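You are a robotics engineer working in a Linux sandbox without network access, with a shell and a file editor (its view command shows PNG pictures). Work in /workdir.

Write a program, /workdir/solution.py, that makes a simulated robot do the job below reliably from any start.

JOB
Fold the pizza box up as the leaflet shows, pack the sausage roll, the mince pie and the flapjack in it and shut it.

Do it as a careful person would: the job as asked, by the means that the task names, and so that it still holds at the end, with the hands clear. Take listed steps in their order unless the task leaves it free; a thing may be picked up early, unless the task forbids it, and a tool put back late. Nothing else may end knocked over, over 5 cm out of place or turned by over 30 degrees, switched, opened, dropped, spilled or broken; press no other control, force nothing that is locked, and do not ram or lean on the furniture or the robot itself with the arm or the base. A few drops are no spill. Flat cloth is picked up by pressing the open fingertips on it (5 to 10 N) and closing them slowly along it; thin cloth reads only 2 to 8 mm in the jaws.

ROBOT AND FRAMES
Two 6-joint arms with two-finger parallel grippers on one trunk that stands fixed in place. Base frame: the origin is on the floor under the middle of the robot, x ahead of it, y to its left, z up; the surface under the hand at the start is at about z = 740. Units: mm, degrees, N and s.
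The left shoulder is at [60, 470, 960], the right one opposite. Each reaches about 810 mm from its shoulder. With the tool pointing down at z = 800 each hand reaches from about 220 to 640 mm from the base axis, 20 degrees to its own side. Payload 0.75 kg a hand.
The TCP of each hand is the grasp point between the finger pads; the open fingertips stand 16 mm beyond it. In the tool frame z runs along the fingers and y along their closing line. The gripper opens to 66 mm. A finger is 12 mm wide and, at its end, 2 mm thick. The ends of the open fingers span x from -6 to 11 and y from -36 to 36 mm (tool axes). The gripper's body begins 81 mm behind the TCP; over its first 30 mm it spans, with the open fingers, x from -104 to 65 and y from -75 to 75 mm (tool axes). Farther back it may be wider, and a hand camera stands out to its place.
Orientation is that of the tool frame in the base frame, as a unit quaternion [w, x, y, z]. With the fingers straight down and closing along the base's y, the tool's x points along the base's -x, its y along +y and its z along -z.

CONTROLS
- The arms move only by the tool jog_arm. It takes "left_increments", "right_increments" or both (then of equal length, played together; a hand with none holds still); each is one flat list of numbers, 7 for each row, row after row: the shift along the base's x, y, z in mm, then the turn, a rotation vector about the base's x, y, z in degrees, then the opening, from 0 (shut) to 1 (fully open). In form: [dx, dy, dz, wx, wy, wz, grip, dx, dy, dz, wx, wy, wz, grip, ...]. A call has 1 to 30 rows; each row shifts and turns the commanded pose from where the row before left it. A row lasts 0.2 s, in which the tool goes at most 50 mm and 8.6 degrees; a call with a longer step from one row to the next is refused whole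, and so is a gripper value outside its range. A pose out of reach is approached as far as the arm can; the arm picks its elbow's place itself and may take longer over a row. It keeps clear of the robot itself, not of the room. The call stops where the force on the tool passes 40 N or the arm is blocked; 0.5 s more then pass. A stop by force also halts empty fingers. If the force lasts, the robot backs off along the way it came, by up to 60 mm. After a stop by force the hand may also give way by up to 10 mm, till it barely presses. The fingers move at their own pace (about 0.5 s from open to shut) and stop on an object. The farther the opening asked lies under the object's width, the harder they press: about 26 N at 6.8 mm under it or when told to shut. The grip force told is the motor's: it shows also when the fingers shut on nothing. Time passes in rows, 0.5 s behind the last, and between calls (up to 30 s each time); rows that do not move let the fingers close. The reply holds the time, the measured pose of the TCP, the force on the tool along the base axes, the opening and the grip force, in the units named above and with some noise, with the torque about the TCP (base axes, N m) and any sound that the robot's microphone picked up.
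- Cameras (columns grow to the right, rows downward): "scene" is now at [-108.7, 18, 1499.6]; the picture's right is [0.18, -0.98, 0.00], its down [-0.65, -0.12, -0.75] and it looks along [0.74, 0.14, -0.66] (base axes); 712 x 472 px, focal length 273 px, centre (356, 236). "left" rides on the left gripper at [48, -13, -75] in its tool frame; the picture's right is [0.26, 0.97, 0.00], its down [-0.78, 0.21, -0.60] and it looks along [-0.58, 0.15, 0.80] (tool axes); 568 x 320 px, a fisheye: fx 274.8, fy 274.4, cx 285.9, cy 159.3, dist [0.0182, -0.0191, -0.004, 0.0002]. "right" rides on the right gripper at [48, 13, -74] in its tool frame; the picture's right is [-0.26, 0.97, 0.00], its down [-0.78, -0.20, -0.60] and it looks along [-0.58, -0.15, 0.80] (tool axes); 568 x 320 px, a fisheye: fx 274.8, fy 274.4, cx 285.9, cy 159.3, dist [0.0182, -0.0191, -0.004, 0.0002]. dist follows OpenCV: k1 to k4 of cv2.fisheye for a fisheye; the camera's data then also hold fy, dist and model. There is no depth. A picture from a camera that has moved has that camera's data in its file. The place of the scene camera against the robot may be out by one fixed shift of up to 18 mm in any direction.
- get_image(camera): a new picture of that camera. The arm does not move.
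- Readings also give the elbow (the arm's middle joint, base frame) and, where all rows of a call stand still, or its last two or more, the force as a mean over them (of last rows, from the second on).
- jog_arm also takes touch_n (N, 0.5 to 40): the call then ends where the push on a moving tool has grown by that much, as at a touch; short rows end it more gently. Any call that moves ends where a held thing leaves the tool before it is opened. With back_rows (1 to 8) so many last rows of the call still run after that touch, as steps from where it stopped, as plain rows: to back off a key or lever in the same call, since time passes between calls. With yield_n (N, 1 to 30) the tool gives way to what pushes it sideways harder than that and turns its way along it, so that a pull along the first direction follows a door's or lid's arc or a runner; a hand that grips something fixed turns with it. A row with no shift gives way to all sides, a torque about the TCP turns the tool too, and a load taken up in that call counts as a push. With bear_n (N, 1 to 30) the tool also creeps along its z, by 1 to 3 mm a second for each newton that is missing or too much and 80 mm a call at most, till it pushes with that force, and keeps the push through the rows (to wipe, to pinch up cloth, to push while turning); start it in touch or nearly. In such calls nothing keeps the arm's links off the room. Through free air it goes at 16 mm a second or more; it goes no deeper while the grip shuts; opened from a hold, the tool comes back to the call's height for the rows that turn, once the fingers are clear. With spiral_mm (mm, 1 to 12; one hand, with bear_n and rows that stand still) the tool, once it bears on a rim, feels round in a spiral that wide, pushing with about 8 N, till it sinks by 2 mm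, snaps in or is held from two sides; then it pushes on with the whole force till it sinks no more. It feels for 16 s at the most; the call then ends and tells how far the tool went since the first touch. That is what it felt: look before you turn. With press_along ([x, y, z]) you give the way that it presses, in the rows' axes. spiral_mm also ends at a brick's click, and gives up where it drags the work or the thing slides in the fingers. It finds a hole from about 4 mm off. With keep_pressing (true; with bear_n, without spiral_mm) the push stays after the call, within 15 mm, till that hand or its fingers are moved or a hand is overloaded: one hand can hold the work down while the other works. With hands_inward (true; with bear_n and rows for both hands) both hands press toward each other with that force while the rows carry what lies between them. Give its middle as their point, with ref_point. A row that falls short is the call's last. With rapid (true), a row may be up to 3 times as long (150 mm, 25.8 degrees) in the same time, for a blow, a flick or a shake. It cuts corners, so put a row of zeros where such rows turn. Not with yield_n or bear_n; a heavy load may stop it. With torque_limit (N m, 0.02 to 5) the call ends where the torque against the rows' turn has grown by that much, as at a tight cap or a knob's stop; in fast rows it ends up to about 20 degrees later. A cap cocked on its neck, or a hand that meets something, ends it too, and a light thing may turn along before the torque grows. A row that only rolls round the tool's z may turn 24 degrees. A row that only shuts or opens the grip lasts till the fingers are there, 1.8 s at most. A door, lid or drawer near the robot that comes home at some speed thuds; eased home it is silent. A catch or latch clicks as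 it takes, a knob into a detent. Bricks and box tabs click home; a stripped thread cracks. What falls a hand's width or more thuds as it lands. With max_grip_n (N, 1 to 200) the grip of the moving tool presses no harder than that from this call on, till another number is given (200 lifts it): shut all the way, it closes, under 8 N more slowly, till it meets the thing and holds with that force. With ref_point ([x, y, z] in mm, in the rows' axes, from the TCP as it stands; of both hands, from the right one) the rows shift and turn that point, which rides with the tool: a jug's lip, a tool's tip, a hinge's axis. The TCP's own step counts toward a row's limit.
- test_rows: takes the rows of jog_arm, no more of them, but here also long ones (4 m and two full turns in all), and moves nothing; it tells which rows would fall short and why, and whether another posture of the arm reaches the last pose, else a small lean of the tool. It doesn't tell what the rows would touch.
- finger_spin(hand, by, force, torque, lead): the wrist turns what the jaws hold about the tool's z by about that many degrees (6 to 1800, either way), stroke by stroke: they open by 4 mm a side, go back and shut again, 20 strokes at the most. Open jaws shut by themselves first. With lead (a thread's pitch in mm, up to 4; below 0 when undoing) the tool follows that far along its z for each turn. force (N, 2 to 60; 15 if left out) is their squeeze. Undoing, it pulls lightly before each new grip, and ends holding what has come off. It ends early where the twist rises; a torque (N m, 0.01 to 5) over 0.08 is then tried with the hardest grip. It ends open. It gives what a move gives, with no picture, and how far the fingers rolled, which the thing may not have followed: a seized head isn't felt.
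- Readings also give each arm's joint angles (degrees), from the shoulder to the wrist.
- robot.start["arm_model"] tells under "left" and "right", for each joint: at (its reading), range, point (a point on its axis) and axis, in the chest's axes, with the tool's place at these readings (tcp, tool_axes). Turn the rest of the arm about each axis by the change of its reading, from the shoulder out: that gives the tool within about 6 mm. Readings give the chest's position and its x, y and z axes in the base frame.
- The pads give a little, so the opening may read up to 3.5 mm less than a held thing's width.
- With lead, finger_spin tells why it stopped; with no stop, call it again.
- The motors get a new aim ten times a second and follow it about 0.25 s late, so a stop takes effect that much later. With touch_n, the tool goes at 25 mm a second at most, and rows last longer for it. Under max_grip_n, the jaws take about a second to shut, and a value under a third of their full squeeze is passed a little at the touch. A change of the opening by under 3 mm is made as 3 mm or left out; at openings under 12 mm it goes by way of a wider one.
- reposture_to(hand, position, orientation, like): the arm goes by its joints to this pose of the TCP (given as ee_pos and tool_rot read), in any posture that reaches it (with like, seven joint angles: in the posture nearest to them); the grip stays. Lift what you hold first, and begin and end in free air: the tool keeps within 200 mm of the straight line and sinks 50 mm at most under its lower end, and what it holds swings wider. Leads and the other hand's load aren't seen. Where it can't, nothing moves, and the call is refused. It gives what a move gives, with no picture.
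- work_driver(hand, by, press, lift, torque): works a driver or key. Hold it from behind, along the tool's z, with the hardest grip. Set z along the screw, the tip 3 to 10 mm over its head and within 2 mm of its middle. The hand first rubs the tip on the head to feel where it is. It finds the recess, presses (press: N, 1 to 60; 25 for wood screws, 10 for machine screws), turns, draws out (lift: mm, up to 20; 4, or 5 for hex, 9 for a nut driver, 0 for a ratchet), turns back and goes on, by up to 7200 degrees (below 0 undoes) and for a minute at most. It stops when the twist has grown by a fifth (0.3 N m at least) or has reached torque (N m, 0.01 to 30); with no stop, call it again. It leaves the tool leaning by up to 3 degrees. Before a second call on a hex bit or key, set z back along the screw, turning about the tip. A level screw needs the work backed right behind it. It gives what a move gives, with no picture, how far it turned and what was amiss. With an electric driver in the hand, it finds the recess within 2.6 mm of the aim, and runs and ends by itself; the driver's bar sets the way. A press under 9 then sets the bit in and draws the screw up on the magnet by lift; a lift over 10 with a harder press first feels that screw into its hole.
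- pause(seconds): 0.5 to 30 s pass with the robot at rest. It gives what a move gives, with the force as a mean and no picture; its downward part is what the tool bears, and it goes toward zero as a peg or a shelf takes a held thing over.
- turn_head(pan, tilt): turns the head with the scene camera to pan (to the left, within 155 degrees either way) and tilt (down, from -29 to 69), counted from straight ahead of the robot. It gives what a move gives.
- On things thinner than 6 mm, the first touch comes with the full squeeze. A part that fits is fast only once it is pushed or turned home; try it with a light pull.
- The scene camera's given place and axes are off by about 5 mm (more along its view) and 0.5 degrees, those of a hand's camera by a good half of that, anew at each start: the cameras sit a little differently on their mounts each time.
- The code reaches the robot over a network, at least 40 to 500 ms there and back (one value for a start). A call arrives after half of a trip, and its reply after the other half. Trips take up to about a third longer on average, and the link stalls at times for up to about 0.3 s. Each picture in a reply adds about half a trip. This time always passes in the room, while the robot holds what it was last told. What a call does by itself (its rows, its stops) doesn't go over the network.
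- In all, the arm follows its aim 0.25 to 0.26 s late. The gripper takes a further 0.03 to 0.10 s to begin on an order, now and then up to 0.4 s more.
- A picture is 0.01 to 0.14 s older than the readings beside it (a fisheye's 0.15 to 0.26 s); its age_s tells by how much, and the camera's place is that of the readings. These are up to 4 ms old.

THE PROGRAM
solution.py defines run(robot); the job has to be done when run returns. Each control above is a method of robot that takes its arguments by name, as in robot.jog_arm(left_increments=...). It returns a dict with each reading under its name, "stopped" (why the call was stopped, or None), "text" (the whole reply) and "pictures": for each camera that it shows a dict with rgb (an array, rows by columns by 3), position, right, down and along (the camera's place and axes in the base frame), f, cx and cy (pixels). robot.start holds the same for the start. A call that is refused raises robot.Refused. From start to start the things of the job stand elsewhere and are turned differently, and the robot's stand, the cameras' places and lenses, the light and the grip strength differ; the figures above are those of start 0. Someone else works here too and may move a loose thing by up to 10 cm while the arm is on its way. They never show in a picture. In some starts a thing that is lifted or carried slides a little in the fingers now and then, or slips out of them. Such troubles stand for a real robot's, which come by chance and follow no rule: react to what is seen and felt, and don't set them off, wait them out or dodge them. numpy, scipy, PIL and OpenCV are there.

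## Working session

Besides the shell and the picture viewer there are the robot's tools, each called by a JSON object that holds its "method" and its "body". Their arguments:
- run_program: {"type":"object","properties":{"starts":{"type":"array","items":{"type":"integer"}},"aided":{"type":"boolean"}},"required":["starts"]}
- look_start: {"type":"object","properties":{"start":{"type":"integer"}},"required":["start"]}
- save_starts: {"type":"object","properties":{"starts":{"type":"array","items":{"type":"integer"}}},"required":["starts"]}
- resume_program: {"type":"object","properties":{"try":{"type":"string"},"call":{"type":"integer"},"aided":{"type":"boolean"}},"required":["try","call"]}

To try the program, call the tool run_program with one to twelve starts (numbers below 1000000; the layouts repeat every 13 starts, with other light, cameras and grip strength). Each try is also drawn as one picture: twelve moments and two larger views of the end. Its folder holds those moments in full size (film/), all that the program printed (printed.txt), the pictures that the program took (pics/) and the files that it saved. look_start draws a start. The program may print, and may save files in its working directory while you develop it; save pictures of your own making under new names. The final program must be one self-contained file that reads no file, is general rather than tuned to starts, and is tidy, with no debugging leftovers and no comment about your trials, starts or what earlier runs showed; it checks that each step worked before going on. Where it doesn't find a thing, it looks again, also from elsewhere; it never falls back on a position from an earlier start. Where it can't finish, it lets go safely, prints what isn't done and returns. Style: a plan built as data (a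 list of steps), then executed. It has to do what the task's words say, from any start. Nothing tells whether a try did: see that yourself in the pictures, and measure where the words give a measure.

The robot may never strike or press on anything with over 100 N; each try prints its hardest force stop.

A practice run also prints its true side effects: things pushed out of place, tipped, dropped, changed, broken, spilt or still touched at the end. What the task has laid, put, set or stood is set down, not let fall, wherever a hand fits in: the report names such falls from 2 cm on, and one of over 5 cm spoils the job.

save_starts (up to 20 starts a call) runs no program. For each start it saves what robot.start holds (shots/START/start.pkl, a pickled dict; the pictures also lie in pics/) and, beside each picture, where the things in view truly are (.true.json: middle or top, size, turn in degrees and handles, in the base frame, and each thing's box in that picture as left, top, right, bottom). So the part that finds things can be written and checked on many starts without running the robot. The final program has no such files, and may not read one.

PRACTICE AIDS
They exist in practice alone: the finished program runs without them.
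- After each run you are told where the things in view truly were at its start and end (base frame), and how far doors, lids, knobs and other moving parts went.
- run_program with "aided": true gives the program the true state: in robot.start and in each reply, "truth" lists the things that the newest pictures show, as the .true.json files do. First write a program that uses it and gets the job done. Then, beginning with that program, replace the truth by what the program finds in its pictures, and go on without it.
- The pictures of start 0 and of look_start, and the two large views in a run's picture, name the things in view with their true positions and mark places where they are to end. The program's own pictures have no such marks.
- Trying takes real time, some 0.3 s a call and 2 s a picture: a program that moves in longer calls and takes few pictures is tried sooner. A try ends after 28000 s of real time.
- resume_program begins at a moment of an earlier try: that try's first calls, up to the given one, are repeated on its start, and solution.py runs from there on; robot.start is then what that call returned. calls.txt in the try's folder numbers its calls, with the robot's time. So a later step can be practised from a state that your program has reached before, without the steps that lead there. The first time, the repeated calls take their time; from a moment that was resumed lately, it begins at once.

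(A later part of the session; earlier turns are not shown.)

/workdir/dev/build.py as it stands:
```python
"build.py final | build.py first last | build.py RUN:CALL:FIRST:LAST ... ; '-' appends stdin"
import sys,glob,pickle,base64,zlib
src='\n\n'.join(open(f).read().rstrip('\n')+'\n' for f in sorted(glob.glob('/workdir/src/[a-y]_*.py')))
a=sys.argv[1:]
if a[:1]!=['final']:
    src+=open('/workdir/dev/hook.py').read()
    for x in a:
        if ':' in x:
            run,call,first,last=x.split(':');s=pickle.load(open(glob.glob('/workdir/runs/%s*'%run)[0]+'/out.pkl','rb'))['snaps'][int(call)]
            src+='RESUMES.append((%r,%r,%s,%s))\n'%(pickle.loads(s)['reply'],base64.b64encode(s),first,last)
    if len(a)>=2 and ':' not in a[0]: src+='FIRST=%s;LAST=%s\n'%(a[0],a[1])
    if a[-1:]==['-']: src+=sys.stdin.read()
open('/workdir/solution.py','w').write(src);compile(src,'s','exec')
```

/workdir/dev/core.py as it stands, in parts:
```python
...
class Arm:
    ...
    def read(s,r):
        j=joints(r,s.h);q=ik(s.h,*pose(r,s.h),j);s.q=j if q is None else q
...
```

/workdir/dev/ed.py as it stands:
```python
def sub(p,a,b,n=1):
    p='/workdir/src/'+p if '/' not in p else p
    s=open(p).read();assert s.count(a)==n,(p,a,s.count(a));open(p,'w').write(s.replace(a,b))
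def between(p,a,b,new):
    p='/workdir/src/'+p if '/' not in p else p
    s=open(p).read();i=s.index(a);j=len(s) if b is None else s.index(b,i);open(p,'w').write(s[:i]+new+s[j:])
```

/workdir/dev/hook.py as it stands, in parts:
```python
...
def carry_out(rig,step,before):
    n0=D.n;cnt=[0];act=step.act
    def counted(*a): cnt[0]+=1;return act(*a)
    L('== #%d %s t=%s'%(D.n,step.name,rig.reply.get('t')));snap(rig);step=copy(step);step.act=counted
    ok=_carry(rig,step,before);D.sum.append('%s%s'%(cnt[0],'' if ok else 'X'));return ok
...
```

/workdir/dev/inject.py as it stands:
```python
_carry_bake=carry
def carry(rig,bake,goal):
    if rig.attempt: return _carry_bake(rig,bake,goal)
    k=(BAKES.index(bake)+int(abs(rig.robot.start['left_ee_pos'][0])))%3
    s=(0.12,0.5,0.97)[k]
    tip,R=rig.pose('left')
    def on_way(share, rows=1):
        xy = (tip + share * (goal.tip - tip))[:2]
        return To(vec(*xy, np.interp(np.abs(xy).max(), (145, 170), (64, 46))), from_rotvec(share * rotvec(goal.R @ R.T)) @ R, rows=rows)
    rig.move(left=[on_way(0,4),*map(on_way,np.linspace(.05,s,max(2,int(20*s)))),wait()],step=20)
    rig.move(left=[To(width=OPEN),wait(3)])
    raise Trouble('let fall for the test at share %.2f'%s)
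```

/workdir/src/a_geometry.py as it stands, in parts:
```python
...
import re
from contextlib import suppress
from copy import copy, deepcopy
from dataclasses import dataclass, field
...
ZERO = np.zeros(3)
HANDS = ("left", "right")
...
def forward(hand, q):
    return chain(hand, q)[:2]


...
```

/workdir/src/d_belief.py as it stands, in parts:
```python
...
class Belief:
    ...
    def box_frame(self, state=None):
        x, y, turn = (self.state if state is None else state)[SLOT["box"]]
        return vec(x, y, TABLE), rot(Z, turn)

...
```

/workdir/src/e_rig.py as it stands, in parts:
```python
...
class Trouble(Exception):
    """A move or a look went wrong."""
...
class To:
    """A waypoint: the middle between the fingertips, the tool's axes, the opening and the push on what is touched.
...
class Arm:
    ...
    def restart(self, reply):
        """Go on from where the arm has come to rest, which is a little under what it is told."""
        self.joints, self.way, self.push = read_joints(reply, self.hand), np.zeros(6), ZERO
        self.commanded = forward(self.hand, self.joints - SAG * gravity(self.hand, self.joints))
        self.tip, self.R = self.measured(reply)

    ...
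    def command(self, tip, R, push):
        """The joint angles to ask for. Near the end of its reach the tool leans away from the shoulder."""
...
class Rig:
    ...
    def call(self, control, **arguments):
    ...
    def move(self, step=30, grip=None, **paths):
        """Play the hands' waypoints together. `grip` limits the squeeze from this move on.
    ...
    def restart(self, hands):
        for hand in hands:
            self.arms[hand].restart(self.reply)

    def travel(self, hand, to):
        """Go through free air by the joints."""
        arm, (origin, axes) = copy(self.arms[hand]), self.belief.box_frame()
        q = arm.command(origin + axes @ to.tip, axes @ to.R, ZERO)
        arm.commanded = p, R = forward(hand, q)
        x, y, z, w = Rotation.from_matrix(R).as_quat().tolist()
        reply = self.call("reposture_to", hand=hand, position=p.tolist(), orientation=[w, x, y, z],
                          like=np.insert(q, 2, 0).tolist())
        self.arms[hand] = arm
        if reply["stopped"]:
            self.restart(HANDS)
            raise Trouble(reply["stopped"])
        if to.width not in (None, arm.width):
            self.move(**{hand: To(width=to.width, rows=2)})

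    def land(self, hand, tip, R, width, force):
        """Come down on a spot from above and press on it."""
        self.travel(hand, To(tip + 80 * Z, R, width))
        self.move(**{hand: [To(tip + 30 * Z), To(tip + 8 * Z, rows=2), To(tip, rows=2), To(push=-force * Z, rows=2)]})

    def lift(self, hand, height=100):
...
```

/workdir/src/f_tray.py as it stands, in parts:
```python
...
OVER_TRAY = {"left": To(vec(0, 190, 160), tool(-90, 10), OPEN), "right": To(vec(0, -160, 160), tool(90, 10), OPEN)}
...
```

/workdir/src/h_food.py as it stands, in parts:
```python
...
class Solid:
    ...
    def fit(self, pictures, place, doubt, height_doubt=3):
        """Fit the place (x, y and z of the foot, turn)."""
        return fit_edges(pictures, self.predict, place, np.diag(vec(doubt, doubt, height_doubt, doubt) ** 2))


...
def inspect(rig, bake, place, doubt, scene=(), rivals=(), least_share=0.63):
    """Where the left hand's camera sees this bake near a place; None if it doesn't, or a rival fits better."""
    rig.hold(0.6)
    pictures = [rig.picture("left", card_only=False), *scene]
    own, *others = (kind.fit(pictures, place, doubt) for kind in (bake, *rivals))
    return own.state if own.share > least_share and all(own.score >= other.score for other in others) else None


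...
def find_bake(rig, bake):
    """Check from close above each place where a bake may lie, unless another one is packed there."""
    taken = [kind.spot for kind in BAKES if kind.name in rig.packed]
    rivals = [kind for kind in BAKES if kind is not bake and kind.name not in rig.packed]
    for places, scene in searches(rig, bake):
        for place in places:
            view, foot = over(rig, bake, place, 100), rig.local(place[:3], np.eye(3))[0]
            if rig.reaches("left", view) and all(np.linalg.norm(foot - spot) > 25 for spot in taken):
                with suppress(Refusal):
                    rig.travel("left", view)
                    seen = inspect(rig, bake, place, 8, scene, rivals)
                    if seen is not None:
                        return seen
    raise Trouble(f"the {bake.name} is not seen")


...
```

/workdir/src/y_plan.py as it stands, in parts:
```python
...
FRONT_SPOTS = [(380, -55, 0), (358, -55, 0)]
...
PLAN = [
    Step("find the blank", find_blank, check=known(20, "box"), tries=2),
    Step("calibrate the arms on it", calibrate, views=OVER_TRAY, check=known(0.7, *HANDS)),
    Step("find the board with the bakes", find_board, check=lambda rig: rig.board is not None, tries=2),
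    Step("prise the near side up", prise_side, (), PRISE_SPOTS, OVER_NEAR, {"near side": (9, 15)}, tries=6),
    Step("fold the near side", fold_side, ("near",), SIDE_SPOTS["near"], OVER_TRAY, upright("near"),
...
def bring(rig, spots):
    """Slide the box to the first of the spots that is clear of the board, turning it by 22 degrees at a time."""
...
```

{"method": "run_program", "body": {"starts": [40,41,42,43,44,47], "aided": true}}

```text
start 40: the program ran to its end; ended at 313 s after 220 calls; force stops 0; side effects: flapjack was let fall 4 cm into its place; picture: runs/075_start40/film.png
truly, at the start (base frame, mm): pizza box middle [425.0, -111.0, 742.0], turned 171.0 degrees; sausage roll middle [477.0, 233.0, 759.0], turned 33.0 degrees; pizza box inside top [425.0, -113.0, 743.0], turned 171.0 degrees; mince pie middle [436.0, 308.0, 759.0], turned 29.0 degrees; flapjack middle [395.0, 382.0, 757.0], turned 24.0 degrees; pizza box right side middle [322.0, -95.0, 742.0], turned to -0.0 degrees (shut 90.0, open 0.0); slate board middle [436.0, 308.0, 744.0], turned 29.0 degrees; pizza box right front ear middle [340.0, 16.0, 742.0], turned to 0.0 degrees (shut 90.0, open 0.0); pizza box front wall middle [443.0, -4.0, 742.0], turned to -0.0 degrees (shut 90.0, open 0.0); pizza box wall top middle [447.0, 22.0, 742.0], turned to 0.0 degrees (shut 90.0, open 0.0); pizza box right back ear middle [305.0, -202.0, 742.0], turned to -0.0 degrees (shut 90.0, open 0.0); pizza box inner wall middle [451.0, 47.0, 742.0], turned to 0.0 degrees (shut 90.0, open 0.0); pizza box back wall middle [408.0, -219.0, 742.0], turned to -0.0 degrees (shut 90.0, open 0.0); pizza box left side middle [528.0, -128.0, 742.0], turned to -0.0 degrees (shut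 90.0, open 0.0); pizza box left front ear middle [546.0, -18.0, 742.0], turned to 0.0 degrees (shut 90.0, open 0.0); pizza box left back ear middle [510.0, -235.0, 742.0], turned to -0.0 degrees (shut 90.0, open 0.0)
truly, at the end (base frame, mm): pizza box middle [393.0, -53.0, 741.0], turned 179.0 degrees; sausage roll middle [423.0, -82.0, 754.0], turned -90.0 degrees; pizza box inside top [393.0, -55.0, 743.0], turned 179.0 degrees; mince pie middle [390.0, -10.0, 754.0], turned -53.0 degrees; flapjack middle [358.0, -70.0, 752.0], turned -88.0 degrees; pizza box inner wall middle [396.0, 107.0, 742.0], turned to 0.0 degrees (shut 90.0, open 0.0); pizza box lid middle [388.0, -267.0, 742.0], turned to -0.0 degrees (shut 90.0, open 0.0); pizza box back wall middle [390.0, -163.0, 742.0], turned to 0.0 degrees (shut 90.0, open 0.0); pizza box wall top middle [396.0, 82.0, 742.0], turned to -0.0 degrees (shut 90.0, open 0.0); pizza box front wall middle [395.0, 56.0, 742.0], turned to 0.1 degrees (shut 90.0, open 0.0); pizza box left lid wing middle [482.0, -272.0, 742.0], turned to 0.1 degrees (shut 90.0, open 0.0); pizza box right lid wing middle [294.0, -267.0, 742.0], turned to 0.0 degrees (shut 90.0, open 0.0); pizza box left back ear middle [494.0, -164.0, 742.0], turned to 0.0 degrees (shut 90.0, open 0.0); pizza box right back ear middle [287.0, -160.0, 742.0], turned to 0.0 degrees (shut 90.0, open 0.0); pizza box left front ear middle [499.0, 56.0, 742.0], turned to 0.0 degrees (shut 90.0, open 0.0); pizza box right front ear middle [291.0, 61.0, 742.0], turned to 0.0 degrees (shut 90.0, open 0.0)
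truly, parts that move: pizza box right side turns from 90 (shut) to 0 (open) degrees: -0 at the start, -0 to -0 on the way, 0 at the end; pizza box right front ear turns from 90 (shut) to 0 (open) degrees: 0 at the start, 0 to 0 on the way, 0 at the end; pizza box front wall turns from 90 (shut) to 0 (open) degrees: -0 at the start, -0 to 0.1 on the way, 0.1 at the end; pizza box wall top turns from 90 (shut) to 0 (open) degrees: 0 at the start, 0 to 0 on the way, -0 at the end; pizza box right back ear turns from 90 (shut) to 0 (open) degrees: -0 at the start, -0 to -0 on the way, 0 at the end; pizza box inner wall turns from 90 (shut) to 0 (open) degrees: 0 at the start, 0 to 0 on the way, 0 at the end; pizza box back wall turns from 90 (shut) to 0 (open) degrees: -0 at the start, -0 to -0 on the way, 0 at the end; pizza box left side turns from 90 (shut) to 0 (open) degrees: -0 at the start, -0 to -0 on the way, 0 at the end
1 1 1 2 2 3

start 41: the program ran to its end; ended at 506 s after 339 calls; force stops 0; side effects: flapjack was let fall 4 cm into its place; picture: runs/075_start41/film.png
truly, at the start (base frame, mm): pizza box middle [429.0, -110.0, 742.0], turned -159.0 degrees; sausage roll middle [474.0, 226.0, 759.0], turned -10.0 degrees; pizza box inside top [430.0, -112.0, 743.0], turned -159.0 degrees; mince pie middle [495.0, 309.0, 759.0], turned -14.0 degrees; flapjack middle [515.0, 391.0, 757.0], turned -19.0 degrees; pizza box right side middle [331.0, -147.0, 742.0], turned to -0.0 degrees (shut 90.0, open 0.0); pizza box right front ear middle [292.0, -42.0, 742.0], turned to 0.0 degrees (shut 90.0, open 0.0); pizza box front wall middle [391.0, -8.0, 742.0], turned to -0.0 degrees (shut 90.0, open 0.0); pizza box wall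 top middle [381.0, 17.0, 742.0], turned to 0.0 degrees (shut 90.0, open 0.0); pizza box inner wall middle [373.0, 40.0, 742.0], turned to 0.0 degrees (shut 90.0, open 0.0); pizza box right back ear middle [370.0, -248.0, 742.0], turned to -0.0 degrees (shut 90.0, open 0.0); pizza box back wall middle [467.0, -212.0, 742.0], turned to -0.0 degrees (shut 90.0, open 0.0); pizza box left side middle [527.0, -73.0, 742.0], turned to -0.0 degrees (shut 90.0, open 0.0); pizza box left front ear middle [487.0, 31.0, 742.0], turned to 0.0 degrees (shut 90.0, open 0.0); slate board middle [495.0, 309.0, 744.0], turned -14.0 degrees; pizza box left back ear middle [564.0, -175.0, 742.0], turned to -0.0 degrees (shut 90.0, open 0.0)
truly, at the end (base frame, mm): pizza box middle [386.0, -56.0, 741.0], turned -179.0 degrees; sausage roll middle [418.0, -84.0, 754.0], turned -88.0 degrees; pizza box inside top [386.0, -58.0, 743.0], turned -179.0 degrees; mince pie middle [381.0, -19.0, 754.0], turned -97.0 degrees; flapjack middle [357.0, -76.0, 762.0], turned -81.0 degrees; pizza box inner wall middle [382.0, 104.0, 742.0], turned to -0.0 degrees (shut 90.0, open 0.0); pizza box lid middle [391.0, -269.0, 741.0], turned to -0.0 degrees (shut 90.0, open 0.0); pizza box wall top middle [383.0, 79.0, 742.0], turned to -0.0 degrees (shut 90.0, open 0.0); pizza box back wall middle [389.0, -165.0, 741.0], turned to 0.0 degrees (shut 90.0, open 0.0); pizza box front wall middle [383.0, 53.0, 742.0], turned to 0.0 degrees (shut 90.0, open 0.0); pizza box right lid wing middle [297.0, -275.0, 742.0], turned to 0.0 degrees (shut 90.0, open 0.0); pizza box left lid wing middle [486.0, -270.0, 742.0], turned to 0.0 degrees (shut 90.0, open 0.0); pizza box right back ear middle [285.0, -167.0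, 742.0], turned to 0.0 degrees (shut 90.0, open 0.0); pizza box left back ear middle [492.0, -162.0, 742.0], turned to 0.0 degrees (shut 90.0, open 0.0); pizza box left front ear middle [487.0, 58.0, 742.0], turned to 0.0 degrees (shut 90.0, open 0.0); pizza box right front ear middle [279.0, 53.0, 742.0], turned to 0.0 degrees (shut 90.0, open 0.0)
truly, parts that move: pizza box right side turns from 90 (shut) to 0 (open) degrees: -0 at the start, -0 to -0 on the way, 0 at the end; pizza box right front ear turns from 90 (shut) to 0 (open) degrees: 0 at the start, 0 to 0 on the way, 0 at the end; pizza box front wall turns from 90 (shut) to 0 (open) degrees: -0 at the start, -0 to -0 on the way, 0 at the end; pizza box wall top turns from 90 (shut) to 0 (open) degrees: 0 at the start, 0 to 0 on the way, -0 at the end; pizza box inner wall turns from 90 (shut) to 0 (open) degrees: 0 at the start, 0 to 0 on the way, -0 at the end; pizza box right back ear turns from 90 (shut) to 0 (open) degrees: -0 at the start, -0 to -0 on the way, 0 at the end; pizza box back wall turns from 90 (shut) to 0 (open) degrees: -0 at the start, -0 to -0 on the way, 0 at the end; pizza box left side turns from 90 (shut) to 0 (open) degrees: -0 at the start, -0 to 0.2 on the way, 0.2 at the end
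1 1 1 2 2 4X

start 42: the program ran to its end; ended at 273 s after 197 calls; force stops 0; side effects: sausage roll was let fall 4 cm into its place; picture: runs/075_start42/film.png
truly, at the start (base frame, mm): pizza box middle [439.0, -10.0, 742.0], turned 174.0 degrees; sausage roll middle [294.0, 258.0, 759.0], turned -70.0 degrees; pizza box inside top [439.0, -12.0, 743.0], turned 174.0 degrees; mince pie middle [376.0, 281.0, 759.0], turned -74.0 degrees; flapjack middle [457.0, 305.0, 757.0], turned -79.0 degrees; pizza box right side middle [335.0, 0.0, 742.0], turned to -0.0 degrees (shut 90.0, open 0.0); pizza box right back ear middle [324.0, -108.0, 742.0], turned to -0.0 degrees (shut 90.0, open 0.0); pizza box right front ear middle [347.0, 111.0, 742.0], turned to 0.0 degrees (shut 90.0, open 0.0); pizza box back wall middle [428.0, -119.0, 742.0], turned to -0.0 degrees (shut 90.0, open 0.0); slate board middle [376.0, 281.0, 744.0], turned -74.0 degrees; pizza box right lid wing middle [323.0, -216.0, 741.0], turned to 0.0 degrees (shut 90.0, open 0.0); pizza box front wall middle [450.0, 98.0, 742.0], turned to -0.0 degrees (shut 90.0, open 0.0); pizza box wall top middle [453.0, 124.0, 742.0], turned to 0.0 degrees (shut 90.0, open 0.0); pizza box inner wall middle [456.0, 149.0, 742.0], turned to 0.0 degrees (shut 90.0, open 0.0); pizza box lid middle [417.0, -223.0, 741.0], turned to 0.0 degrees (shut 90.0, open 0.0); pizza box left side middle [543.0, -21.0, 742.0], turned to -0.0 degrees (shut 90.0, open 0.0)
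truly, at the end (base frame, mm): pizza box middle [380.0, -61.0, 741.0], turned 179.0 degrees; sausage roll middle [409.0, -84.0, 754.0], turned -91.0 degrees; pizza box inside top [380.0, -63.0, 743.0], turned 179.0 degrees; mince pie middle [378.0, -21.0, 754.0], turned -135.0 degrees; flapjack middle [346.0, -89.0, 752.0], turned -91.0 degrees; pizza box inner wall middle [383.0, 100.0, 742.0], turned to 0.0 degrees (shut 90.0, open 0.0); pizza box lid middle [377.0, -274.0, 741.0], turned to -0.0 degrees (shut 90.0, open 0.0); pizza box back wall middle [378.0, -170.0, 741.0], turned to 0.0 degrees (shut 90.0, open 0.0); pizza box wall top middle [383.0, 74.0, 742.0], turned to -0.0 degrees (shut 90.0, open 0.0); pizza box front wall middle [382.0, 48.0, 742.0], turned to 0.0 degrees (shut 90.0, open 0.0); pizza box left lid wing middle [471.0, -279.0, 742.0], turned to 0.0 degrees (shut 90.0, open 0.0); pizza box right lid wing middle [282.0, -275.0, 742.0], turned to 0.0 degrees (shut 90.0, open 0.0); pizza box left back ear middle [482.0, -171.0, 742.0], turned to 0.1 degrees (shut 90.0, open 0.0); pizza box right back ear middle [274.0, -168.0, 742.0], turned to 0.1 degrees (shut 90.0, open 0.0); pizza box left front ear middle [486.0, 49.0, 742.0], turned to 0.0 degrees (shut 90.0, open 0.0); pizza box right front ear middle [278.0, 53.0, 742.0], turned to 0.0 degrees (shut 90.0, open 0.0)
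truly, parts that move: pizza box right side turns from 90 (shut) to 0 (open) degrees: -0 at the start, -0 to -0 on the way, 0 at the end; pizza box right back ear turns from 90 (shut) to 0 (open) degrees: -0 at the start, -0 to 0.1 on the way, 0.1 at the end; pizza box right front ear turns from 90 (shut) to 0 (open) degrees: 0 at the start, 0 to 0 on the way, 0 at the end; pizza box back wall turns from 90 (shut) to 0 (open) degrees: -0 at the start, -0 to -0 on the way, 0 at the end; pizza box right lid wing turns from 90 (shut) to 0 (open) degrees: 0 at the start, 0 to 0 on the way, 0 at the end; pizza box front wall turns from 90 (shut) to 0 (open) degrees: -0 at the start, -0 to -0 on the way, 0 at the end; pizza box wall top turns from 90 (shut) to 0 (open) degrees: 0 at the start, -0.1 to 0 on the way, -0 at the end; pizza box inner wall turns from 90 (shut) to 0 (open) degrees: 0 at the start, 0 to 0.1 on the way, 0 at the end
1 1 1 2 2 2

start 43: the program ran to its end; ended at 678 s after 524 calls; force stops 0; side effects: sausage roll was let fall 4 cm into its place; picture: runs/075_start43/film.png
truly, at the start (base frame, mm): pizza box middle [397.0, -62.0, 742.0], turned 180.0 degrees; sausage roll middle [317.0, 378.0, 759.0], turned -167.0 degrees; pizza box inside top [397.0, -63.0, 743.0], turned 180.0 degrees; mince pie middle [330.0, 294.0, 759.0], turned -171.0 degrees; flapjack middle [343.0, 210.0, 757.0], turned -176.0 degrees; pizza box right front ear middle [294.0, 51.0, 742.0], turned to 0.0 degrees (shut 90.0, open 0.0); pizza box right side middle [293.0, -61.0, 742.0], turned to -0.0 degrees (shut 90.0, open 0.0); pizza box front wall middle [398.0, 48.0, 742.0], turned to -0.0 degrees (shut 90.0, open 0.0); pizza box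 wall top middle [398.0, 74.0, 742.0], turned to 0.0 degrees (shut 90.0, open 0.0); pizza box inner wall middle [398.0, 99.0, 742.0], turned to 0.0 degrees (shut 90.0, open 0.0); slate board middle [330.0, 294.0, 744.0], turned -171.0 degrees; pizza box right back ear middle [293.0, -170.0, 742.0], turned to -0.0 degrees (shut 90.0, open 0.0); pizza box back wall middle [397.0, -171.0, 742.0], turned to -0.0 degrees (shut 90.0, open 0.0); pizza box left front ear middle [502.0, 49.0, 742.0], turned to 0.0 degrees (shut 90.0, open 0.0); pizza box left side middle [501.0, -62.0, 742.0], turned to -0.0 degrees (shut 90.0, open 0.0); pizza box left back ear middle [501.0, -171.0, 742.0], turned to -0.0 degrees (shut 90.0, open 0.0)
truly, at the end (base frame, mm): pizza box middle [386.0, -56.0, 741.0], turned 180.0 degrees; sausage roll middle [418.0, -73.0, 754.0], turned 89.0 degrees; pizza box inside top [386.0, -58.0, 743.0], turned 180.0 degrees; mince pie middle [383.0, -15.0, 754.0], turned 131.0 degrees; flapjack middle [415.0, -78.0, 774.0], turned 88.0 degrees; pizza box inner wall middle [387.0, 105.0, 742.0], turned to -0.0 degrees (shut 90.0, open 0.0); pizza box lid middle [385.0, -269.0, 742.0], turned to -0.0 degrees (shut 90.0, open 0.0); pizza box back wall middle [385.0, -165.0, 742.0], turned to 0.0 degrees (shut 90.0, open 0.0); pizza box wall top middle [387.0, 79.0, 742.0], turned to 0.0 degrees (shut 90.0, open 0.0); pizza box front wall middle [387.0, 53.0, 742.0], turned to 0.0 degrees (shut 90.0, open 0.0); pizza box left lid wing middle [479.0, -273.0, 742.0], turned to 0.0 degrees (shut 90.0, open 0.0); pizza box right lid wing middle [290.0, -271.0, 742.0], turned to 0.0 degrees (shut 90.0, open 0.0); pizza box left back ear middle [489.0, -165.0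, 742.0], turned to 0.0 degrees (shut 90.0, open 0.0); pizza box right back ear middle [281.0, -164.0, 742.0], turned to 0.0 degrees (shut 90.0, open 0.0); pizza box left front ear middle [491.0, 55.0, 742.0], turned to 0.0 degrees (shut 90.0, open 0.0); pizza box right front ear middle [283.0, 57.0, 742.0], turned to 0.0 degrees (shut 90.0, open 0.0)
truly, parts that move: pizza box right front ear turns from 90 (shut) to 0 (open) degrees: 0 at the start, 0 to 0 on the way, 0 at the end; pizza box right side turns from 90 (shut) to 0 (open) degrees: -0 at the start, -0 to -0 on the way, 0 at the end; pizza box front wall turns from 90 (shut) to 0 (open) degrees: -0 at the start, -0 to -0 on the way, 0 at the end; pizza box wall top turns from 90 (shut) to 0 (open) degrees: 0 at the start, 0 to 0 on the way, 0 at the end; pizza box inner wall turns from 90 (shut) to 0 (open) degrees: 0 at the start, 0 to 0 on the way, -0 at the end; pizza box right back ear turns from 90 (shut) to 0 (open) degrees: -0 at the start, -0 to -0 on the way, 0 at the end; pizza box back wall turns from 90 (shut) to 0 (open) degrees: -0 at the start, -0 to 0.1 on the way, 0 at the end; pizza box left front ear turns from 90 (shut) to 0 (open) degrees: 0 at the start, 0 to 0 on the way, 0 at the end
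1 1 1 4X 2 4X

start 44: the program ran to its end; ended at 279 s after 203 calls; force stops 0; side effects: sausage roll was dropped, not set down; sausage roll was let fall 5 cm into its place; picture: runs/075_start44/film.png
truly, at the start (base frame, mm): pizza box middle [440.0, 51.0, 742.0], turned -172.0 degrees; sausage roll middle [279.0, 337.0, 759.0], turned -79.0 degrees; pizza box inside top [441.0, 49.0, 743.0], turned -172.0 degrees; mince pie middle [364.0, 347.0, 759.0], turned -83.0 degrees; flapjack middle [448.0, 358.0, 757.0], turned -88.0 degrees; pizza box right side middle [337.0, 35.0, 742.0], turned to -0.0 degrees (shut 90.0, open 0.0); pizza box right front ear middle [321.0, 146.0, 742.0], turned to -0.0 degrees (shut 90.0, open 0.0); pizza box right back ear middle [353.0, -72.0, 742.0], turned to -0.0 degrees (shut 90.0, open 0.0); pizza box front wall middle [424.0, 159.0, 742.0], turned to -0.0 degrees (shut 90.0, open 0.0); pizza box wall top middle [421.0, 184.0, 742.0], turned to 0.0 degrees (shut 90.0, open 0.0); pizza box back wall middle [456.0, -58.0, 742.0], turned to -0.0 degrees (shut 90.0, open 0.0); pizza box inner wall middle [417.0, 209.0, 742.0], turned to 0.0 degrees (shut 90.0, open 0.0); pizza box right lid wing middle [379.0, -177.0, 741.0], turned to 0.0 degrees (shut 90.0, open 0.0); pizza box left side middle [543.0, 66.0, 742.0], turned to -0.0 degrees (shut 90.0, open 0.0); pizza box left front ear middle [527.0, 176.0, 742.0], turned to -0.0 degrees (shut 90.0, open 0.0); slate board middle [364.0, 347.0, 744.0], turned -83.0 degrees
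truly, at the end (base frame, mm): pizza box middle [370.0, -53.0, 741.0], turned -179.0 degrees; sausage roll middle [404.0, -70.0, 754.0], turned -89.0 degrees; pizza box inside top [370.0, -55.0, 743.0], turned -179.0 degrees; mince pie middle [368.0, -12.0, 754.0], turned -152.0 degrees; flapjack middle [338.0, -84.0, 752.0], turned -89.0 degrees; pizza box lid middle [373.0, -266.0, 742.0], turned to -0.0 degrees (shut 90.0, open 0.0); pizza box inner wall middle [368.0, 108.0, 742.0], turned to -0.0 degrees (shut 90.0, open 0.0); pizza box back wall middle [372.0, -162.0, 742.0], turned to 0.0 degrees (shut 90.0, open 0.0); pizza box wall top middle [368.0, 82.0, 742.0], turned to -0.0 degrees (shut 90.0, open 0.0); pizza box front wall middle [368.0, 56.0, 742.0], turned to 0.0 degrees (shut 90.0, open 0.0); pizza box right lid wing middle [279.0, -270.0, 742.0], turned to 0.0 degrees (shut 90.0, open 0.0); pizza box left lid wing middle [468.0, -268.0, 742.0], turned to 0.0 degrees (shut 90.0, open 0.0); pizza box right back ear middle [268.0, -163.0, 742.0], turned to 0.2 degrees (shut 90.0, open 0.0); pizza box left back ear middle [476.0, -160.0, 742.0], turned to 0.2 degrees (shut 90.0, open 0.0); pizza box left front ear middle [472.0, 61.0, 742.0], turned to 0.0 degrees (shut 90.0, open 0.0); pizza box right front ear middle [264.0, 57.0, 742.0], turned to 0.0 degrees (shut 90.0, open 0.0)
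truly, parts that move: pizza box right side turns from 90 (shut) to 0 (open) degrees: -0 at the start, -0 to 0.1 on the way, 0.1 at the end; pizza box right front ear turns from 90 (shut) to 0 (open) degrees: -0 at the start, -0 to -0 on the way, 0 at the end; pizza box right back ear turns from 90 (shut) to 0 (open) degrees: -0 at the start, -0 to 0.2 on the way, 0.2 at the end; pizza box front wall turns from 90 (shut) to 0 (open) degrees: -0 at the start, -0 to -0 on the way, 0 at the end; pizza box wall top turns from 90 (shut) to 0 (open) degrees: 0 at the start, 0 to 0 on the way, -0 at the end; pizza box back wall turns from 90 (shut) to 0 (open) degrees: -0 at the start, -0 to -0 on the way, 0 at the end; pizza box inner wall turns from 90 (shut) to 0 (open) degrees: 0 at the start, 0 to 0 on the way, -0 at the end; pizza box right lid wing turns from 90 (shut) to 0 (open) degrees: 0 at the start, 0 to 0 on the way, 0 at the end
1 1 1 2 2 2

start 47: the program ran to its end; ended at 289 s after 184 calls; force stops 0; side effects: flapjack was dropped, not set down; flapjack was let fall 6 cm into its place; picture: runs/075_start47/film.png
truly, at the start (base frame, mm): pizza box middle [351.0, 0.0, 742.0], turned -171.0 degrees; sausage roll middle [274.0, 274.0, 759.0], turned -73.0 degrees; pizza box inside top [351.0, -1.0, 743.0], turned -171.0 degrees; mince pie middle [357.0, 294.0, 759.0], turned -77.0 degrees; flapjack middle [440.0, 313.0, 757.0], turned -82.0 degrees; pizza box right side middle [248.0, -15.0, 742.0], turned to -0.0 degrees (shut 90.0, open 0.0); pizza box right front ear middle [231.0, 95.0, 742.0], turned to 0.0 degrees (shut 90.0, open 0.0); pizza box front wall middle [335.0, 108.0, 742.0], turned to -0.0 degrees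 (shut 90.0, open 0.0); pizza box right back ear middle [264.0, -123.0, 742.0], turned to -0.0 degrees (shut 90.0, open 0.0); pizza box back wall middle [367.0, -108.0, 742.0], turned to -0.0 degrees (shut 90.0, open 0.0); pizza box wall top middle [331.0, 134.0, 742.0], turned to 0.0 degrees (shut 90.0, open 0.0); pizza box left side middle [454.0, 16.0, 742.0], turned to -0.0 degrees (shut 90.0, open 0.0); pizza box inner wall middle [327.0, 159.0, 742.0], turned to 0.0 degrees (shut 90.0, open 0.0); pizza box left front ear middle [437.0, 126.0, 742.0], turned to 0.0 degrees (shut 90.0, open 0.0); pizza box left back ear middle [470.0, -92.0, 742.0], turned to -0.0 degrees (shut 90.0, open 0.0); slate board middle [357.0, 294.0, 744.0], turned -77.0 degrees
truly, at the end (base frame, mm): pizza box middle [385.0, -51.0, 741.0], turned -179.0 degrees; sausage roll middle [417.0, -80.0, 754.0], turned -89.0 degrees; pizza box inside top [385.0, -52.0, 743.0], turned -179.0 degrees; mince pie middle [384.0, -13.0, 754.0], turned -153.0 degrees; flapjack middle [351.0, -73.0, 752.0], turned -76.0 degrees; pizza box inner wall middle [382.0, 110.0, 742.0], turned to -0.0 degrees (shut 90.0, open 0.0); pizza box lid middle [390.0, -264.0, 741.0], turned to -0.0 degrees (shut 90.0, open 0.0); pizza box back wall middle [388.0, -160.0, 741.0], turned to 0.0 degrees (shut 90.0, open 0.0); pizza box wall top middle [382.0, 85.0, 742.0], turned to -0.0 degrees (shut 90.0, open 0.0); pizza box front wall middle [383.0, 59.0, 742.0], turned to 0.0 degrees (shut 90.0, open 0.0); pizza box right lid wing middle [296.0, -269.0, 742.0], turned to 0.0 degrees (shut 90.0, open 0.0); pizza box left lid wing middle [484.0, -265.0, 742.0], turned to 0.0 degrees (shut 90.0, open 0.0); pizza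 box right back ear middle [284.0, -161.0, 742.0], turned to 0.0 degrees (shut 90.0, open 0.0); pizza box left back ear middle [492.0, -157.0, 742.0], turned to 0.0 degrees (shut 90.0, open 0.0); pizza box left front ear middle [487.0, 63.0, 742.0], turned to 0.0 degrees (shut 90.0, open 0.0); pizza box right front ear middle [279.0, 59.0, 742.0], turned to 0.0 degrees (shut 90.0, open 0.0)
truly, parts that move: pizza box right side turns from 90 (shut) to 0 (open) degrees: -0 at the start, -0 to -0 on the way, 0 at the end; pizza box right front ear turns from 90 (shut) to 0 (open) degrees: 0 at the start, 0 to 0 on the way, 0 at the end; pizza box front wall turns from 90 (shut) to 0 (open) degrees: -0 at the start, -0 to -0 on the way, 0 at the end; pizza box right back ear turns from 90 (shut) to 0 (open) degrees: -0 at the start, -0 to -0 on the way, 0 at the end; pizza box back wall turns from 90 (shut) to 0 (open) degrees: -0 at the start, -0 to -0 on the way, 0 at the end; pizza box wall top turns from 90 (shut) to 0 (open) degrees: 0 at the start, 0 to 0 on the way, -0 at the end; pizza box left side turns from 90 (shut) to 0 (open) degrees: -0 at the start, -0 to -0 on the way, 0 at the end; pizza box inner wall turns from 90 (shut) to 0 (open) degrees: 0 at the start, 0 to 0 on the way, -0 at the end
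1 1 1 2 2 2
```

```bash
cd /workdir && for s in 41 43; do echo "--- $s"; sed -n '/pack the sausage/,$p' runs/075_start$s/log.txt | grep -v "LOOK" | cut -c1-170 | head -70; done
```

```text
--- 41
== #96 pack the sausage roll t=136.8
#102 INSPECT sausage roll ok 86%:27 42%:5 78%:23 [469. 227. 746. 170.] from [-3. -1.  1.  2.] err [-0.3  1.1 -1.7 -0.4] tilt 0
#103 pack<counted l (77,285,54) e(-1,0,-1) F(-6,5,3) w66.0  
#105 INSPECT sausage roll ok 84%:13 [469. 227. 747. 170.] from [-0.  0.  1.  0.] err [-0.7  1.4 -1.2 -0.3] tilt 0
#106 pack<counted l (94,283,13) e(0,1,0) F(-0,1,3) w58.4  
#107 pack<counted l (95,283,12) e(1,1,-0) F(-1,0,3) w33.0  
#108 carry<pack l (86,245,45) e(-2,0,-1) F(-6,4,0) w33.0  
#109 carry<pack l (85,244,45) e(-2,-1,-1) F(-4,2,3) w66.0  
PRINT pack the sausage roll: let fall for the test at share 0.12
#110 let_go l (86,243,131) e(0,-1,1) F(-1,1,-6) w66.0  
#111 let_go r (-4,-158,181) e(-0,1,1) F(1,1,-4) w66.0  
#123 INSPECT sausage roll ok 86%:13 19%:-3 77%:10 [462. 192. 746. 160.] from [ 1. -2.  3. -2.] err [ 0.2  1.3 -1.7 -0.7] tilt 0
#124 pack<counted l (71,252,54) e(0,1,-0) F(-5,5,2) w66.0  
#126 INSPECT sausage roll ok 82%:13 [461. 192. 746. 160.] from [-0.  0.  0.  0.] err [-0.2  1.4 -1.6 -0.6] tilt 0
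#127 pack<counted l (86,246,13) e(1,0,0) F(1,-2,4) w57.8  
#128 pack<counted l (87,246,12) e(1,1,-1) F(2,-3,4) w33.5  
#129 carry<carry l (32,-28,63) e(-0,1,-1) F(-12,16,1) w33.5  
#130 carry<carry l (32,-29,9) e(-0,-0,1) F(15,-19,-6) w33.5  
#131 carry<carry l (35,-33,85) e(3,-4,17) F(7,-10,-2) w43.5  
#132 pack<counted l (33,28,105) e(1,-1,2) F(11,-14,-1) w66.0  
#134 INSPECT sausage roll ok 75%:11 [414. -82. 743.  92.] from [-0.  2.  0.  1.] err [ 0.3  1.5  0.2 -0.1] tilt 0
== #140 pack the mince pie t=206.5
#146 INSPECT mince pie ok 85%:26 48%:8 [489. 310. 747.   2.] from [-4. -2.  1.  2.] err [-1.3  0.6 -0.9 15.7] tilt 0
#147 pack<counted l (101,370,56) e(-0,1,1) F(-6,3,3) w66.0  
#149 INSPECT mince pie ok 82%:12 [489. 310. 747.   1.] from [ 0.  0. -0. -1.] err [-1.2  0.8 -1.  15.2] tilt 0
#150 pack<counted l (116,363,13) e(-0,0,0) F(1,0,4) w66.0  
#151 pack<counted l (115,363,11) e(-2,-0,-2) F(1,-1,2) w49.0  
#152 carry<pack l (56,200,45) e(-1,-0,-1) F(-7,7,1) w49.0  
#153 carry<pack l (57,200,45) e(-1,-1,-1) F(-1,2,2) w65.8  
PRINT pack the mince pie: let fall for the test at share 0.50
#154 let_go l (57,200,131) e(0,0,1) F(-0,0,-4) w65.8  
#155 let_go r (1,-162,178) e(1,-1,0) F(2,1,-5) w66.0  
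#167 INSPECT mince pie ok 79%:12 43%:1 [432. 149. 742.   0.] from [ 1.  0. -1.  0.] err [-0.7  2.4  3.  48. ] tilt 5
#168 pack<counted l (43,215,49) e(-1,1,-1) F(-6,6,2) w65.8  
#170 INSPECT mince pie ok 74%:11 [432. 149. 742.  -1.] from [-0. -0. -0. -1.] err [-0.8  2.3  2.7 46.9] tilt 5
#171 pack<counted l (56,203,7) e(0,0,-0) F(1,-1,3) w65.8  
#172 pack<counted l (56,203,6) e(1,0,-1) F(1,-1,3) w48.1  
#173 carry<carry l (-2,39,63) e(-2,-0,-1) F(-9,12,0) w48.2  
#174 carry<carry l (-3,38,9) e(-3,-1,1) F(-3,3,5) w48.2  
#175 carry<carry l (-1,38,70) e(-1,-1,2) F(-0,0,-5) w58.2  
#176 pack<counted l (1,96,105) e(1,-1,2) F(9,-11,-2) w64.2  
#178 INSPECT mince pie ok 80%:12 [376. -18. 742.  92.] from [-4. -1. -1.  0.] err [ 0.   0.6 -0.7  8.8] tilt 0
== #184 pack the flapjack t=273.8
#190 INSPECT flapjack ok 86%:27 [511. 392. 747. 161.] from [-1. -0.  1. -1.] err [ 1.1  0.4 -1.2 -0.2] tilt 0
#191 pack<counted l (125,450,54) e(-0,-0,-0) F(-8,1,2) w64.2  
#193 INSPECT flapjack ok 85%:13 [511. 392. 747. 161.] from [-0.  0. -0.  0.] err [ 0.9  0.8 -1.3 -0.2] tilt 0
#194 pack<counted l (141,444,13) e(0,-0,0) F(2,-1,3) w55.3  
#195 pack<counted l (140,444,13) e(0,-0,-0) F(-0,-0,3) w34.8  
#197 carry<pack l (-29,-16,64) e(-2,-1,-0) F(-7,13,0) w34.6  
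#198 carry<pack l (-28,-16,64) e(-2,-1,-0) F(-6,10,2) w65.7  
PRINT pack the flapjack: let fall for the test at share 0.97
#199 let_go l (-28,-14,125) e(0,2,-5) F(-0,1,-10) w65.7  
#200 let_go r (-1,-159,177) e(1,1,1) F(1,1,-5) w66.0  
#201 REFUSED reposture_to it found no way there; nothing moved
PRINT pack the flapjack: it found no way there; nothing moved
#202 let_go l (-27,-15,148) e(-0,1,-3) F(1,0,-8) w65.7  
#203 let_go r (0,-157,201) e(0,0,1) F(1,1,-4) w66.0  
#204 REFUSED reposture_to it found no way there; nothing moved
PRINT pack the flapjack: it found no way there; nothing moved
#205 let_go l (-27,-15,173) e(-1,1,-2) F(-1,2,-8) w65.7  
#206 let_go r (1,-156,225) e(0,0,1) F(1,1,-5) w66.0  
#207 REFUSED reposture_to it found no way there; nothing moved
PRINT pack the flapjack: it found no way there; nothing moved
#208 let_go l (-27,-15,198) e(-1,1,1) F(-2,2,-8) w65.7  
#209 let_go r (3,-155,250) e(1,-0,0) F(2,1,-5) w66.0  
#215 INSPECT flapjack BAD 47%:7 [531. 451. 744. 165.] from [10. -1. -2. -9.] err [178.7 526.8   0.7  66.5] tilt 17
#218 INSPECT flapjack BAD 45%:5 [263. 442. 740.  91.] from [ 3.  6. -6.  1.] err [-89.2 517.5  -2.8  -8.4] tilt 17
#221 INSPECT flapjack BAD 40%:4 [452. 401. 742.  75.] from [ 3.  1. -3. -3.] err [ 99.5 476.9  -0.8 -23.5] tilt 17
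#224 INSPECT flapjack BAD 35%:2 [406. 230. 745.  77.] from [ 1. -2. -0. -1.] err [ 53.6 305.4   2.3 -21.6] tilt 17
#227 INSPECT flapjack BAD 56%:11 [272.  49. 742.  88.] from [11.  1. -4. -2.] err [-80.2 125.   -1.5 -11.4] tilt 17
--- 43
== #62 pack the sausage roll t=77.1
#68 INSPECT sausage roll ok 85%:26 48%:6 79%:23 [310. 380. 746.  13.] from [-0.  1.  0.  1.] err [ 0.4 -0.4 -2.  -0.2] tilt 0
#69 pack<counted l (-88,431,55) e(-0,1,1) F(-5,2,3) w66.0  
#71 INSPECT sausage roll ok 84%:13 [309. 380. 747.  13.] from [-1. -0.  0. -0.] err [-0.2 -0.9 -1.5 -0.4] tilt 0
#72 pack<counted l (-70,432,13) e(2,-1,1) F(-0,0,2) w58.1  
#73 pack<counted l (-73,432,11) e(-0,-0,-1) F(-1,2,2) w34.6  
#75 carry<pack l (29,-15,63) e(0,-0,-1) F(-9,12,1) w31.9  
#76 carry<pack l (29,-15,64) e(-0,-0,0) F(-11,13,1) w66.0  
PRINT pack the sausage roll: let fall for the test at share 0.97
#77 let_go l (28,-11,128) e(-0,4,-2) F(-5,7,-11) w66.0  
#78 let_go r (4,-160,181) e(1,-0,0) F(2,1,-5) w66.0  
#79 REFUSED reposture_to it found no way there; nothing moved
PRINT pack the sausage roll: it found no way there; nothing moved
#80 let_go l (33,-11,156) e(3,3,3) F(0,1,-5) w66.0  
#81 let_go r (4,-160,203) e(-1,-0,-1) F(0,0,-5) w66.0  
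#82 REFUSED reposture_to it found no way there; nothing moved
PRINT pack the sausage roll: it found no way there; nothing moved
#83 let_go l (34,-11,177) e(1,1,-1) F(-11,13,-3) w66.0  
#84 let_go r (4,-160,224) e(-1,-0,0) F(-0,1,-4) w66.0  
#96 INSPECT sausage roll BAD 73%:21 43%:6 85%:26 [338. 214. 745.   4.] from [ 3. -1. -0. -2.] err [-68.7 282.    2.2 -88.4] tilt 0
#99 INSPECT sausage roll BAD 42%:4 37%:3 42%:4 [278. 195. 747.  99.] from [ 7. -4.  1.  9.] err [-128.7  263.3    3.9    7. ] tilt 0
#102 INSPECT sausage roll BAD 44%:5 30%:-1 39%:3 [234. 217. 741.  98.] from [ 7. -2. -4.  8.] err [-172.7  284.9   -1.6    6.5] tilt 0
#105 INSPECT sausage roll BAD 58%:13 33%:1 60%:13 [336. 146. 748.   6.] from [-6. -1.  2.  0.] err [-69.9 214.    5.1 -85.7] tilt 0
#108 INSPECT sausage roll BAD 49%:9 26%:-3 49%:9 [401. 108. 745.  -0.] from [ 3.  1. -1. -0.] err [ -4.9 175.8   1.6  87.5] tilt 0
#114 INSPECT sausage roll BAD 45%:2 33%:-0 44%:3 [321. 274. 748.  83.] from [-7. -7.  2. -7.] err [-85.  341.9   4.8  -9. ] tilt 0
#117 INSPECT sausage roll ok 69%:8 40%:1 56%:5 [349. 215. 748.   4.] from [-7. 10.  2. -2.] err [-57.6 282.9   4.6 -88.2] tilt 0
#118 pack<counted l (-47,266,57) e(1,-1,2) F(1,-1,3) w66.0  
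#120 INSPECT sausage roll ok 67%:8 [346. 214. 749.   4.] from [-2. -1.  2. -0.] err [-60.  282.    6.4 -88.5] tilt 0
#121 pack<counted l (-34,267,17) e(0,-0,1) F(0,-1,4) w58.6  
#122 pack<counted l (-34,268,15) e(0,1,-0) F(0,-0,2) w35.3  
#123 carry<carry l (30,-29,64) e(-2,-0,-0) F(-12,15,1) w35.3  
#124 carry<carry l (31,-33,15) e(-1,-4,7) F(13,-17,-4) w35.8  
#125 carry<carry l (29,-30,69) e(-3,-1,1) F(2,-3,-6) w45.6  
#126 pack<counted l (34,30,104) e(2,1,1) F(11,-12,-2) w66.0  
#128 INSPECT sausage roll BAD 50%:3 [405. -90. 744.  90.] from [-5. -8.  1.  0.] err [ -3.1 -22.    1.   -1.9] tilt 0
#140 INSPECT sausage roll BAD 39%:1 28%:-1 42%:2 [442. -85. 742.  91.] from [10. -1. -1.  1.] err [ 33.9 -17.   -0.8  -1.2] tilt 0
#143 INSPECT sausage roll BAD 56%:2 33%:0 55%:4 [403. -80. 739.  91.] from [ 15. -12.  -4.   1.] err [ -5.7 -11.8  -4.1  -1.4] tilt 0
#146 INSPECT sausage roll BAD 55%:5 30%:-1 53%:5 [ 272. -125.  744.   92.] from [-0.  7.  1. -4.] err [-136.9  -57.     1.3   -0.5] tilt 0
#152 INSPECT sausage roll BAD 37%:3 28%:-1 37%:2 [230. 200. 744.  89.] from [-0.  4. -2. -1.] err [-178.5  267.9    0.9   -3.1] tilt 0
#155 INSPECT sausage roll BAD 57%:13 31%:-0 62%:13 [338. 146. 747.   6.] from [-4. -1.  1.  0.] err [-70.4 214.6   3.8 -85.7] tilt 0
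#158 INSPECT sausage roll BAD 51%:10 26%:-3 52%:10 [402. 108. 743.  -0.] from [ 4.  1. -3. -0.] err [ -6.3 176.3  -0.1  87.6] tilt 0
#161 INSPECT sausage roll BAD 27%:-2 22%:-5 23%:-5 [385. 212. 746.  93.] from [-1. -3.  1. -3.] err [-23.5 280.8   3.3   1.3] tilt 0
#164 INSPECT sausage roll BAD 36%:1 26%:-4 36%:-1 [334. 409. 741.   8.] from [ 4.  6. -5.  2.] err [-74.2 477.4  -2.3 -84.3] tilt 0
#170 INSPECT sausage roll BAD 38%:2 8%:-5 39%:2 [248. 377. 747.  98.] from [ 0. -0.  2.  2.] err [-160.   445.6    4.4    6.2] tilt 0
#173 INSPECT sausage roll BAD 37%:1 33%:-0 34%:1 [340. 305. 747.  37.] from [-4.  3.  2.  7.] err [-68.9 373.    4.4 -55.3] tilt 0
#176 INSPECT sausage roll BAD 42%:3 25%:-2 39%:2 [215. 321. 747.  99.] from [-1.  4.  1. -3.] err [-193.7  389.5    3.9    6.6] tilt 0
#179 INSPECT sausage roll BAD 32%:0 22%:-3 31%:0 [213. 238. 747.  90.] from [ 1. -3.  2. -0.] err [-195.5  306.7    4.4   -2. ] tilt 0
#185 INSPECT sausage roll BAD 54%:5 35%:1 58%:5 [406. -68. 744.  87.] from [10. -1.  1.  3.] err [-2.4  0.2  0.9 -5.3] tilt 0
#188 INSPECT sausage roll BAD 43%:3 22%:-3 42%:2 [442. -94. 744.  91.] from [ 6. -3.  1.  1.] err [ 33.5 -26.1   1.   -1.2] tilt 0
#191 INSPECT sausage roll BAD 30%:-0 11%:-5 31%:0 [525. -16. 744.  89.] from [ 4. -4.  1. -1.] err [116.4  52.7   0.5  -2.6] tilt 0
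#197 INSPECT sausage roll BAD 41%:1 23%:-2 38%:2 [275. 216. 743.  99.] from [-1. 13. -1. -3.] err [-133.7  284.6   -0.1    6.8] tilt 0
#200 INSPECT sausage roll BAD 31%:0 18%:-5 31%:-0 [232. 218. 744.  99.] from [-0.  3. -0. -3.] err [-176.6  286.1    1.3    6.9] tilt 0
#203 INSPECT sausage roll BAD 42%:3 22%:-3 52%:3 [357. 147. 745.   2.] from [ 1. -4.  1. -4.] err [-51.5 215.6   2.4  89.7] tilt 0
#206 INSPECT sausage roll BAD 44%:3 22%:-4 43%:3 [392. 108. 744.  -0.] from [-0. -3. -0. -0.] err [-16.3 176.4   1.3  87.7] tilt 0
PRINT pack the sausage roll: the sausage roll is not seen
#207 let_go l (-45,164,130) e(0,-0,0) F(2,-3,-5) w66.0  
#208 let_go r (-3,-159,176) e(-1,0,0) F(1,1,-5) w66.0  
== #214 pack the mince pie t=288.6
#220 INSPECT mince pie ok 85%:26 50%:7 46%:6 [322. 297. 747.  -2.] from [-4. -2.  1. -2.] err [ -0.4   0.5  -1.1 -11. ] tilt 0
#221 pack<counted l (-74,361,56) e(-1,2,1) F(-5,3,4) w66.0  
#223 INSPECT mince pie ok 83%:12 [322. 297. 748.   1.] from [-0.  0.  1.  3.] err [-0.6  0.5 -0.3 -8.5] tilt 0
#224 pack<counted l (-58,347,15) e(1,-3,2) F(1,-1,2) w66.0  
#225 pack<counted l (-59,350,14) e(0,-0,0) F(-2,1,2) w49.2  
#226 carry<pack l (-53,313,45) e(-1,0,-1) F(-6,3,1) w49.2  
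#227 carry<pack l (-52,312,46) e(-1,-0,-0) F(-5,4,2) w66.0  
PRINT pack the mince pie: let fall for the test at share 0.12
#228 let_go l (-52,313,128) e(1,0,-2) F(2,-1,-6) w66.0  
#229 let_go r (1,-162,177) e(1,-1,-1) F(1,0,-4) w66.0  
#241 INSPECT mince pie ok 84%:12 38%:1 35%:1 [327. 259. 747.  -2.] from [-1.  2.  4. -2.] err [-0.9  0.5 -0.5 -3.9] tilt 0
#242 pack<counted l (-68,323,55) e(-1,1,-0) F(-5,2,2) w66.0  
```

```bash
cd /workdir && python - <<'EOF'
exec(open('dev/ed.py').read())
between('e_rig.py','    def travel(','    def land(','''    def travel(self, hand, to):
        """Go through free air by the joints, or straight if the robot finds no such way."""
        arm, (origin, axes) = copy(self.arms[hand]), self.belief.box_frame()
        q = arm.command(origin + axes @ to.tip, axes @ to.R, ZERO)
        arm.commanded = p, R = forward(hand, q)
        x, y, z, w = Rotation.from_matrix(R).as_quat().tolist()
        try:
            reply = self.call("reposture_to", hand=hand, position=p.tolist(), orientation=[w, x, y, z],
                              like=np.insert(q, 2, 0).tolist())
        except Refusal:
            self.move(**{hand: To(to.tip, to.R, to.width, ZERO)})
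            return
        self.arms[hand] = arm
        if reply["stopped"]:
            self.restart(HANDS)
            raise Trouble(reply["stopped"])
        if to.width not in (None, arm.width):
            self.move(**{hand: To(width=to.width, rows=2)})

''')
sub('a_geometry.py','from contextlib import suppress\n','')
sub('h_food.py','''                with suppress(Refusal):
                    rig.travel("left", view)
                    seen = inspect(rig, bake, place, 8, scene, rivals)
                    if seen is not None:
                        return seen
''','''                rig.travel("left", view)
                seen = inspect(rig, bake, place, 8, scene, rivals)
                if seen is not None:
                    return seen
''')
sub('h_food.py','''    own, *others = (kind.fit(pictures, place, doubt) for kind in (bake, *rivals))
''','''    own = bake.fit(pictures, place, doubt)
    others = [kind.fit(pictures, start, doubt) for kind in rivals for start in (place, own.state)]
''')
EOF
grep -n "OVER_LID =" -A2 src/*.py; grep -n "travel(" src/g_lid.py src/i_shut.py | cut -c1-150
(cat dev/inject.py; cat <<'EOF'
def exp(rig):
    for i in (0,1,2): carry_out(rig,PLAN[i],PLAN[i-1])
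    bring(rig,FRONT_SPOTS)
    for i in (21,22,23):
        s=copy(PLAN[i]);s.spots=();s.views=OVER_TRAY
        carry_out(rig,s,None)
EOF
) | python dev/build.py 0 None -
```

```text
src/g_lid.py:4:OVER_LID = {"left": To(vec(0, 170, 170), tool(-90, 25), OPEN), "right": To(vec(-90, -290, 230), tool(50, 20), OPEN)}
src/g_lid.py-5-
src/g_lid.py-6-
src/g_lid.py:17:    rig.travel("left", To(FRONT_GRIP + 80 * Z, FRONT_AXES, 40))
src/g_lid.py:29:    rig.travel("right", To(*rig.local(vec(330, -420, 1000), tool(50, 20)), OPEN))
src/g_lid.py:48:    rig.travel("right", To(behind(start, 0, 235).tip + 100 * Z, R, OPEN))
src/g_lid.py:82:    rig.travel("right", drawn_back(grip(60, OPEN), 120))
src/g_lid.py:99:    rig.travel("right", drawn_back(grip(start, OPEN), 90))
src/g_lid.py:128:    rig.travel("right", drawn_back(astride(low, low - 38), 80))
src/i_shut.py:29:    rig.travel("right", To(start.tip + 110 * swing(-Y, rest)[0], start.R, OPEN))
src/i_shut.py:30:    rig.travel("left", drawn_back(near(upright, 57, 44), 110))
src/i_shut.py:57:    rig.travel("left", To(on_top(slope - 15, 0).tip + 40 * Z, R, 40))
```

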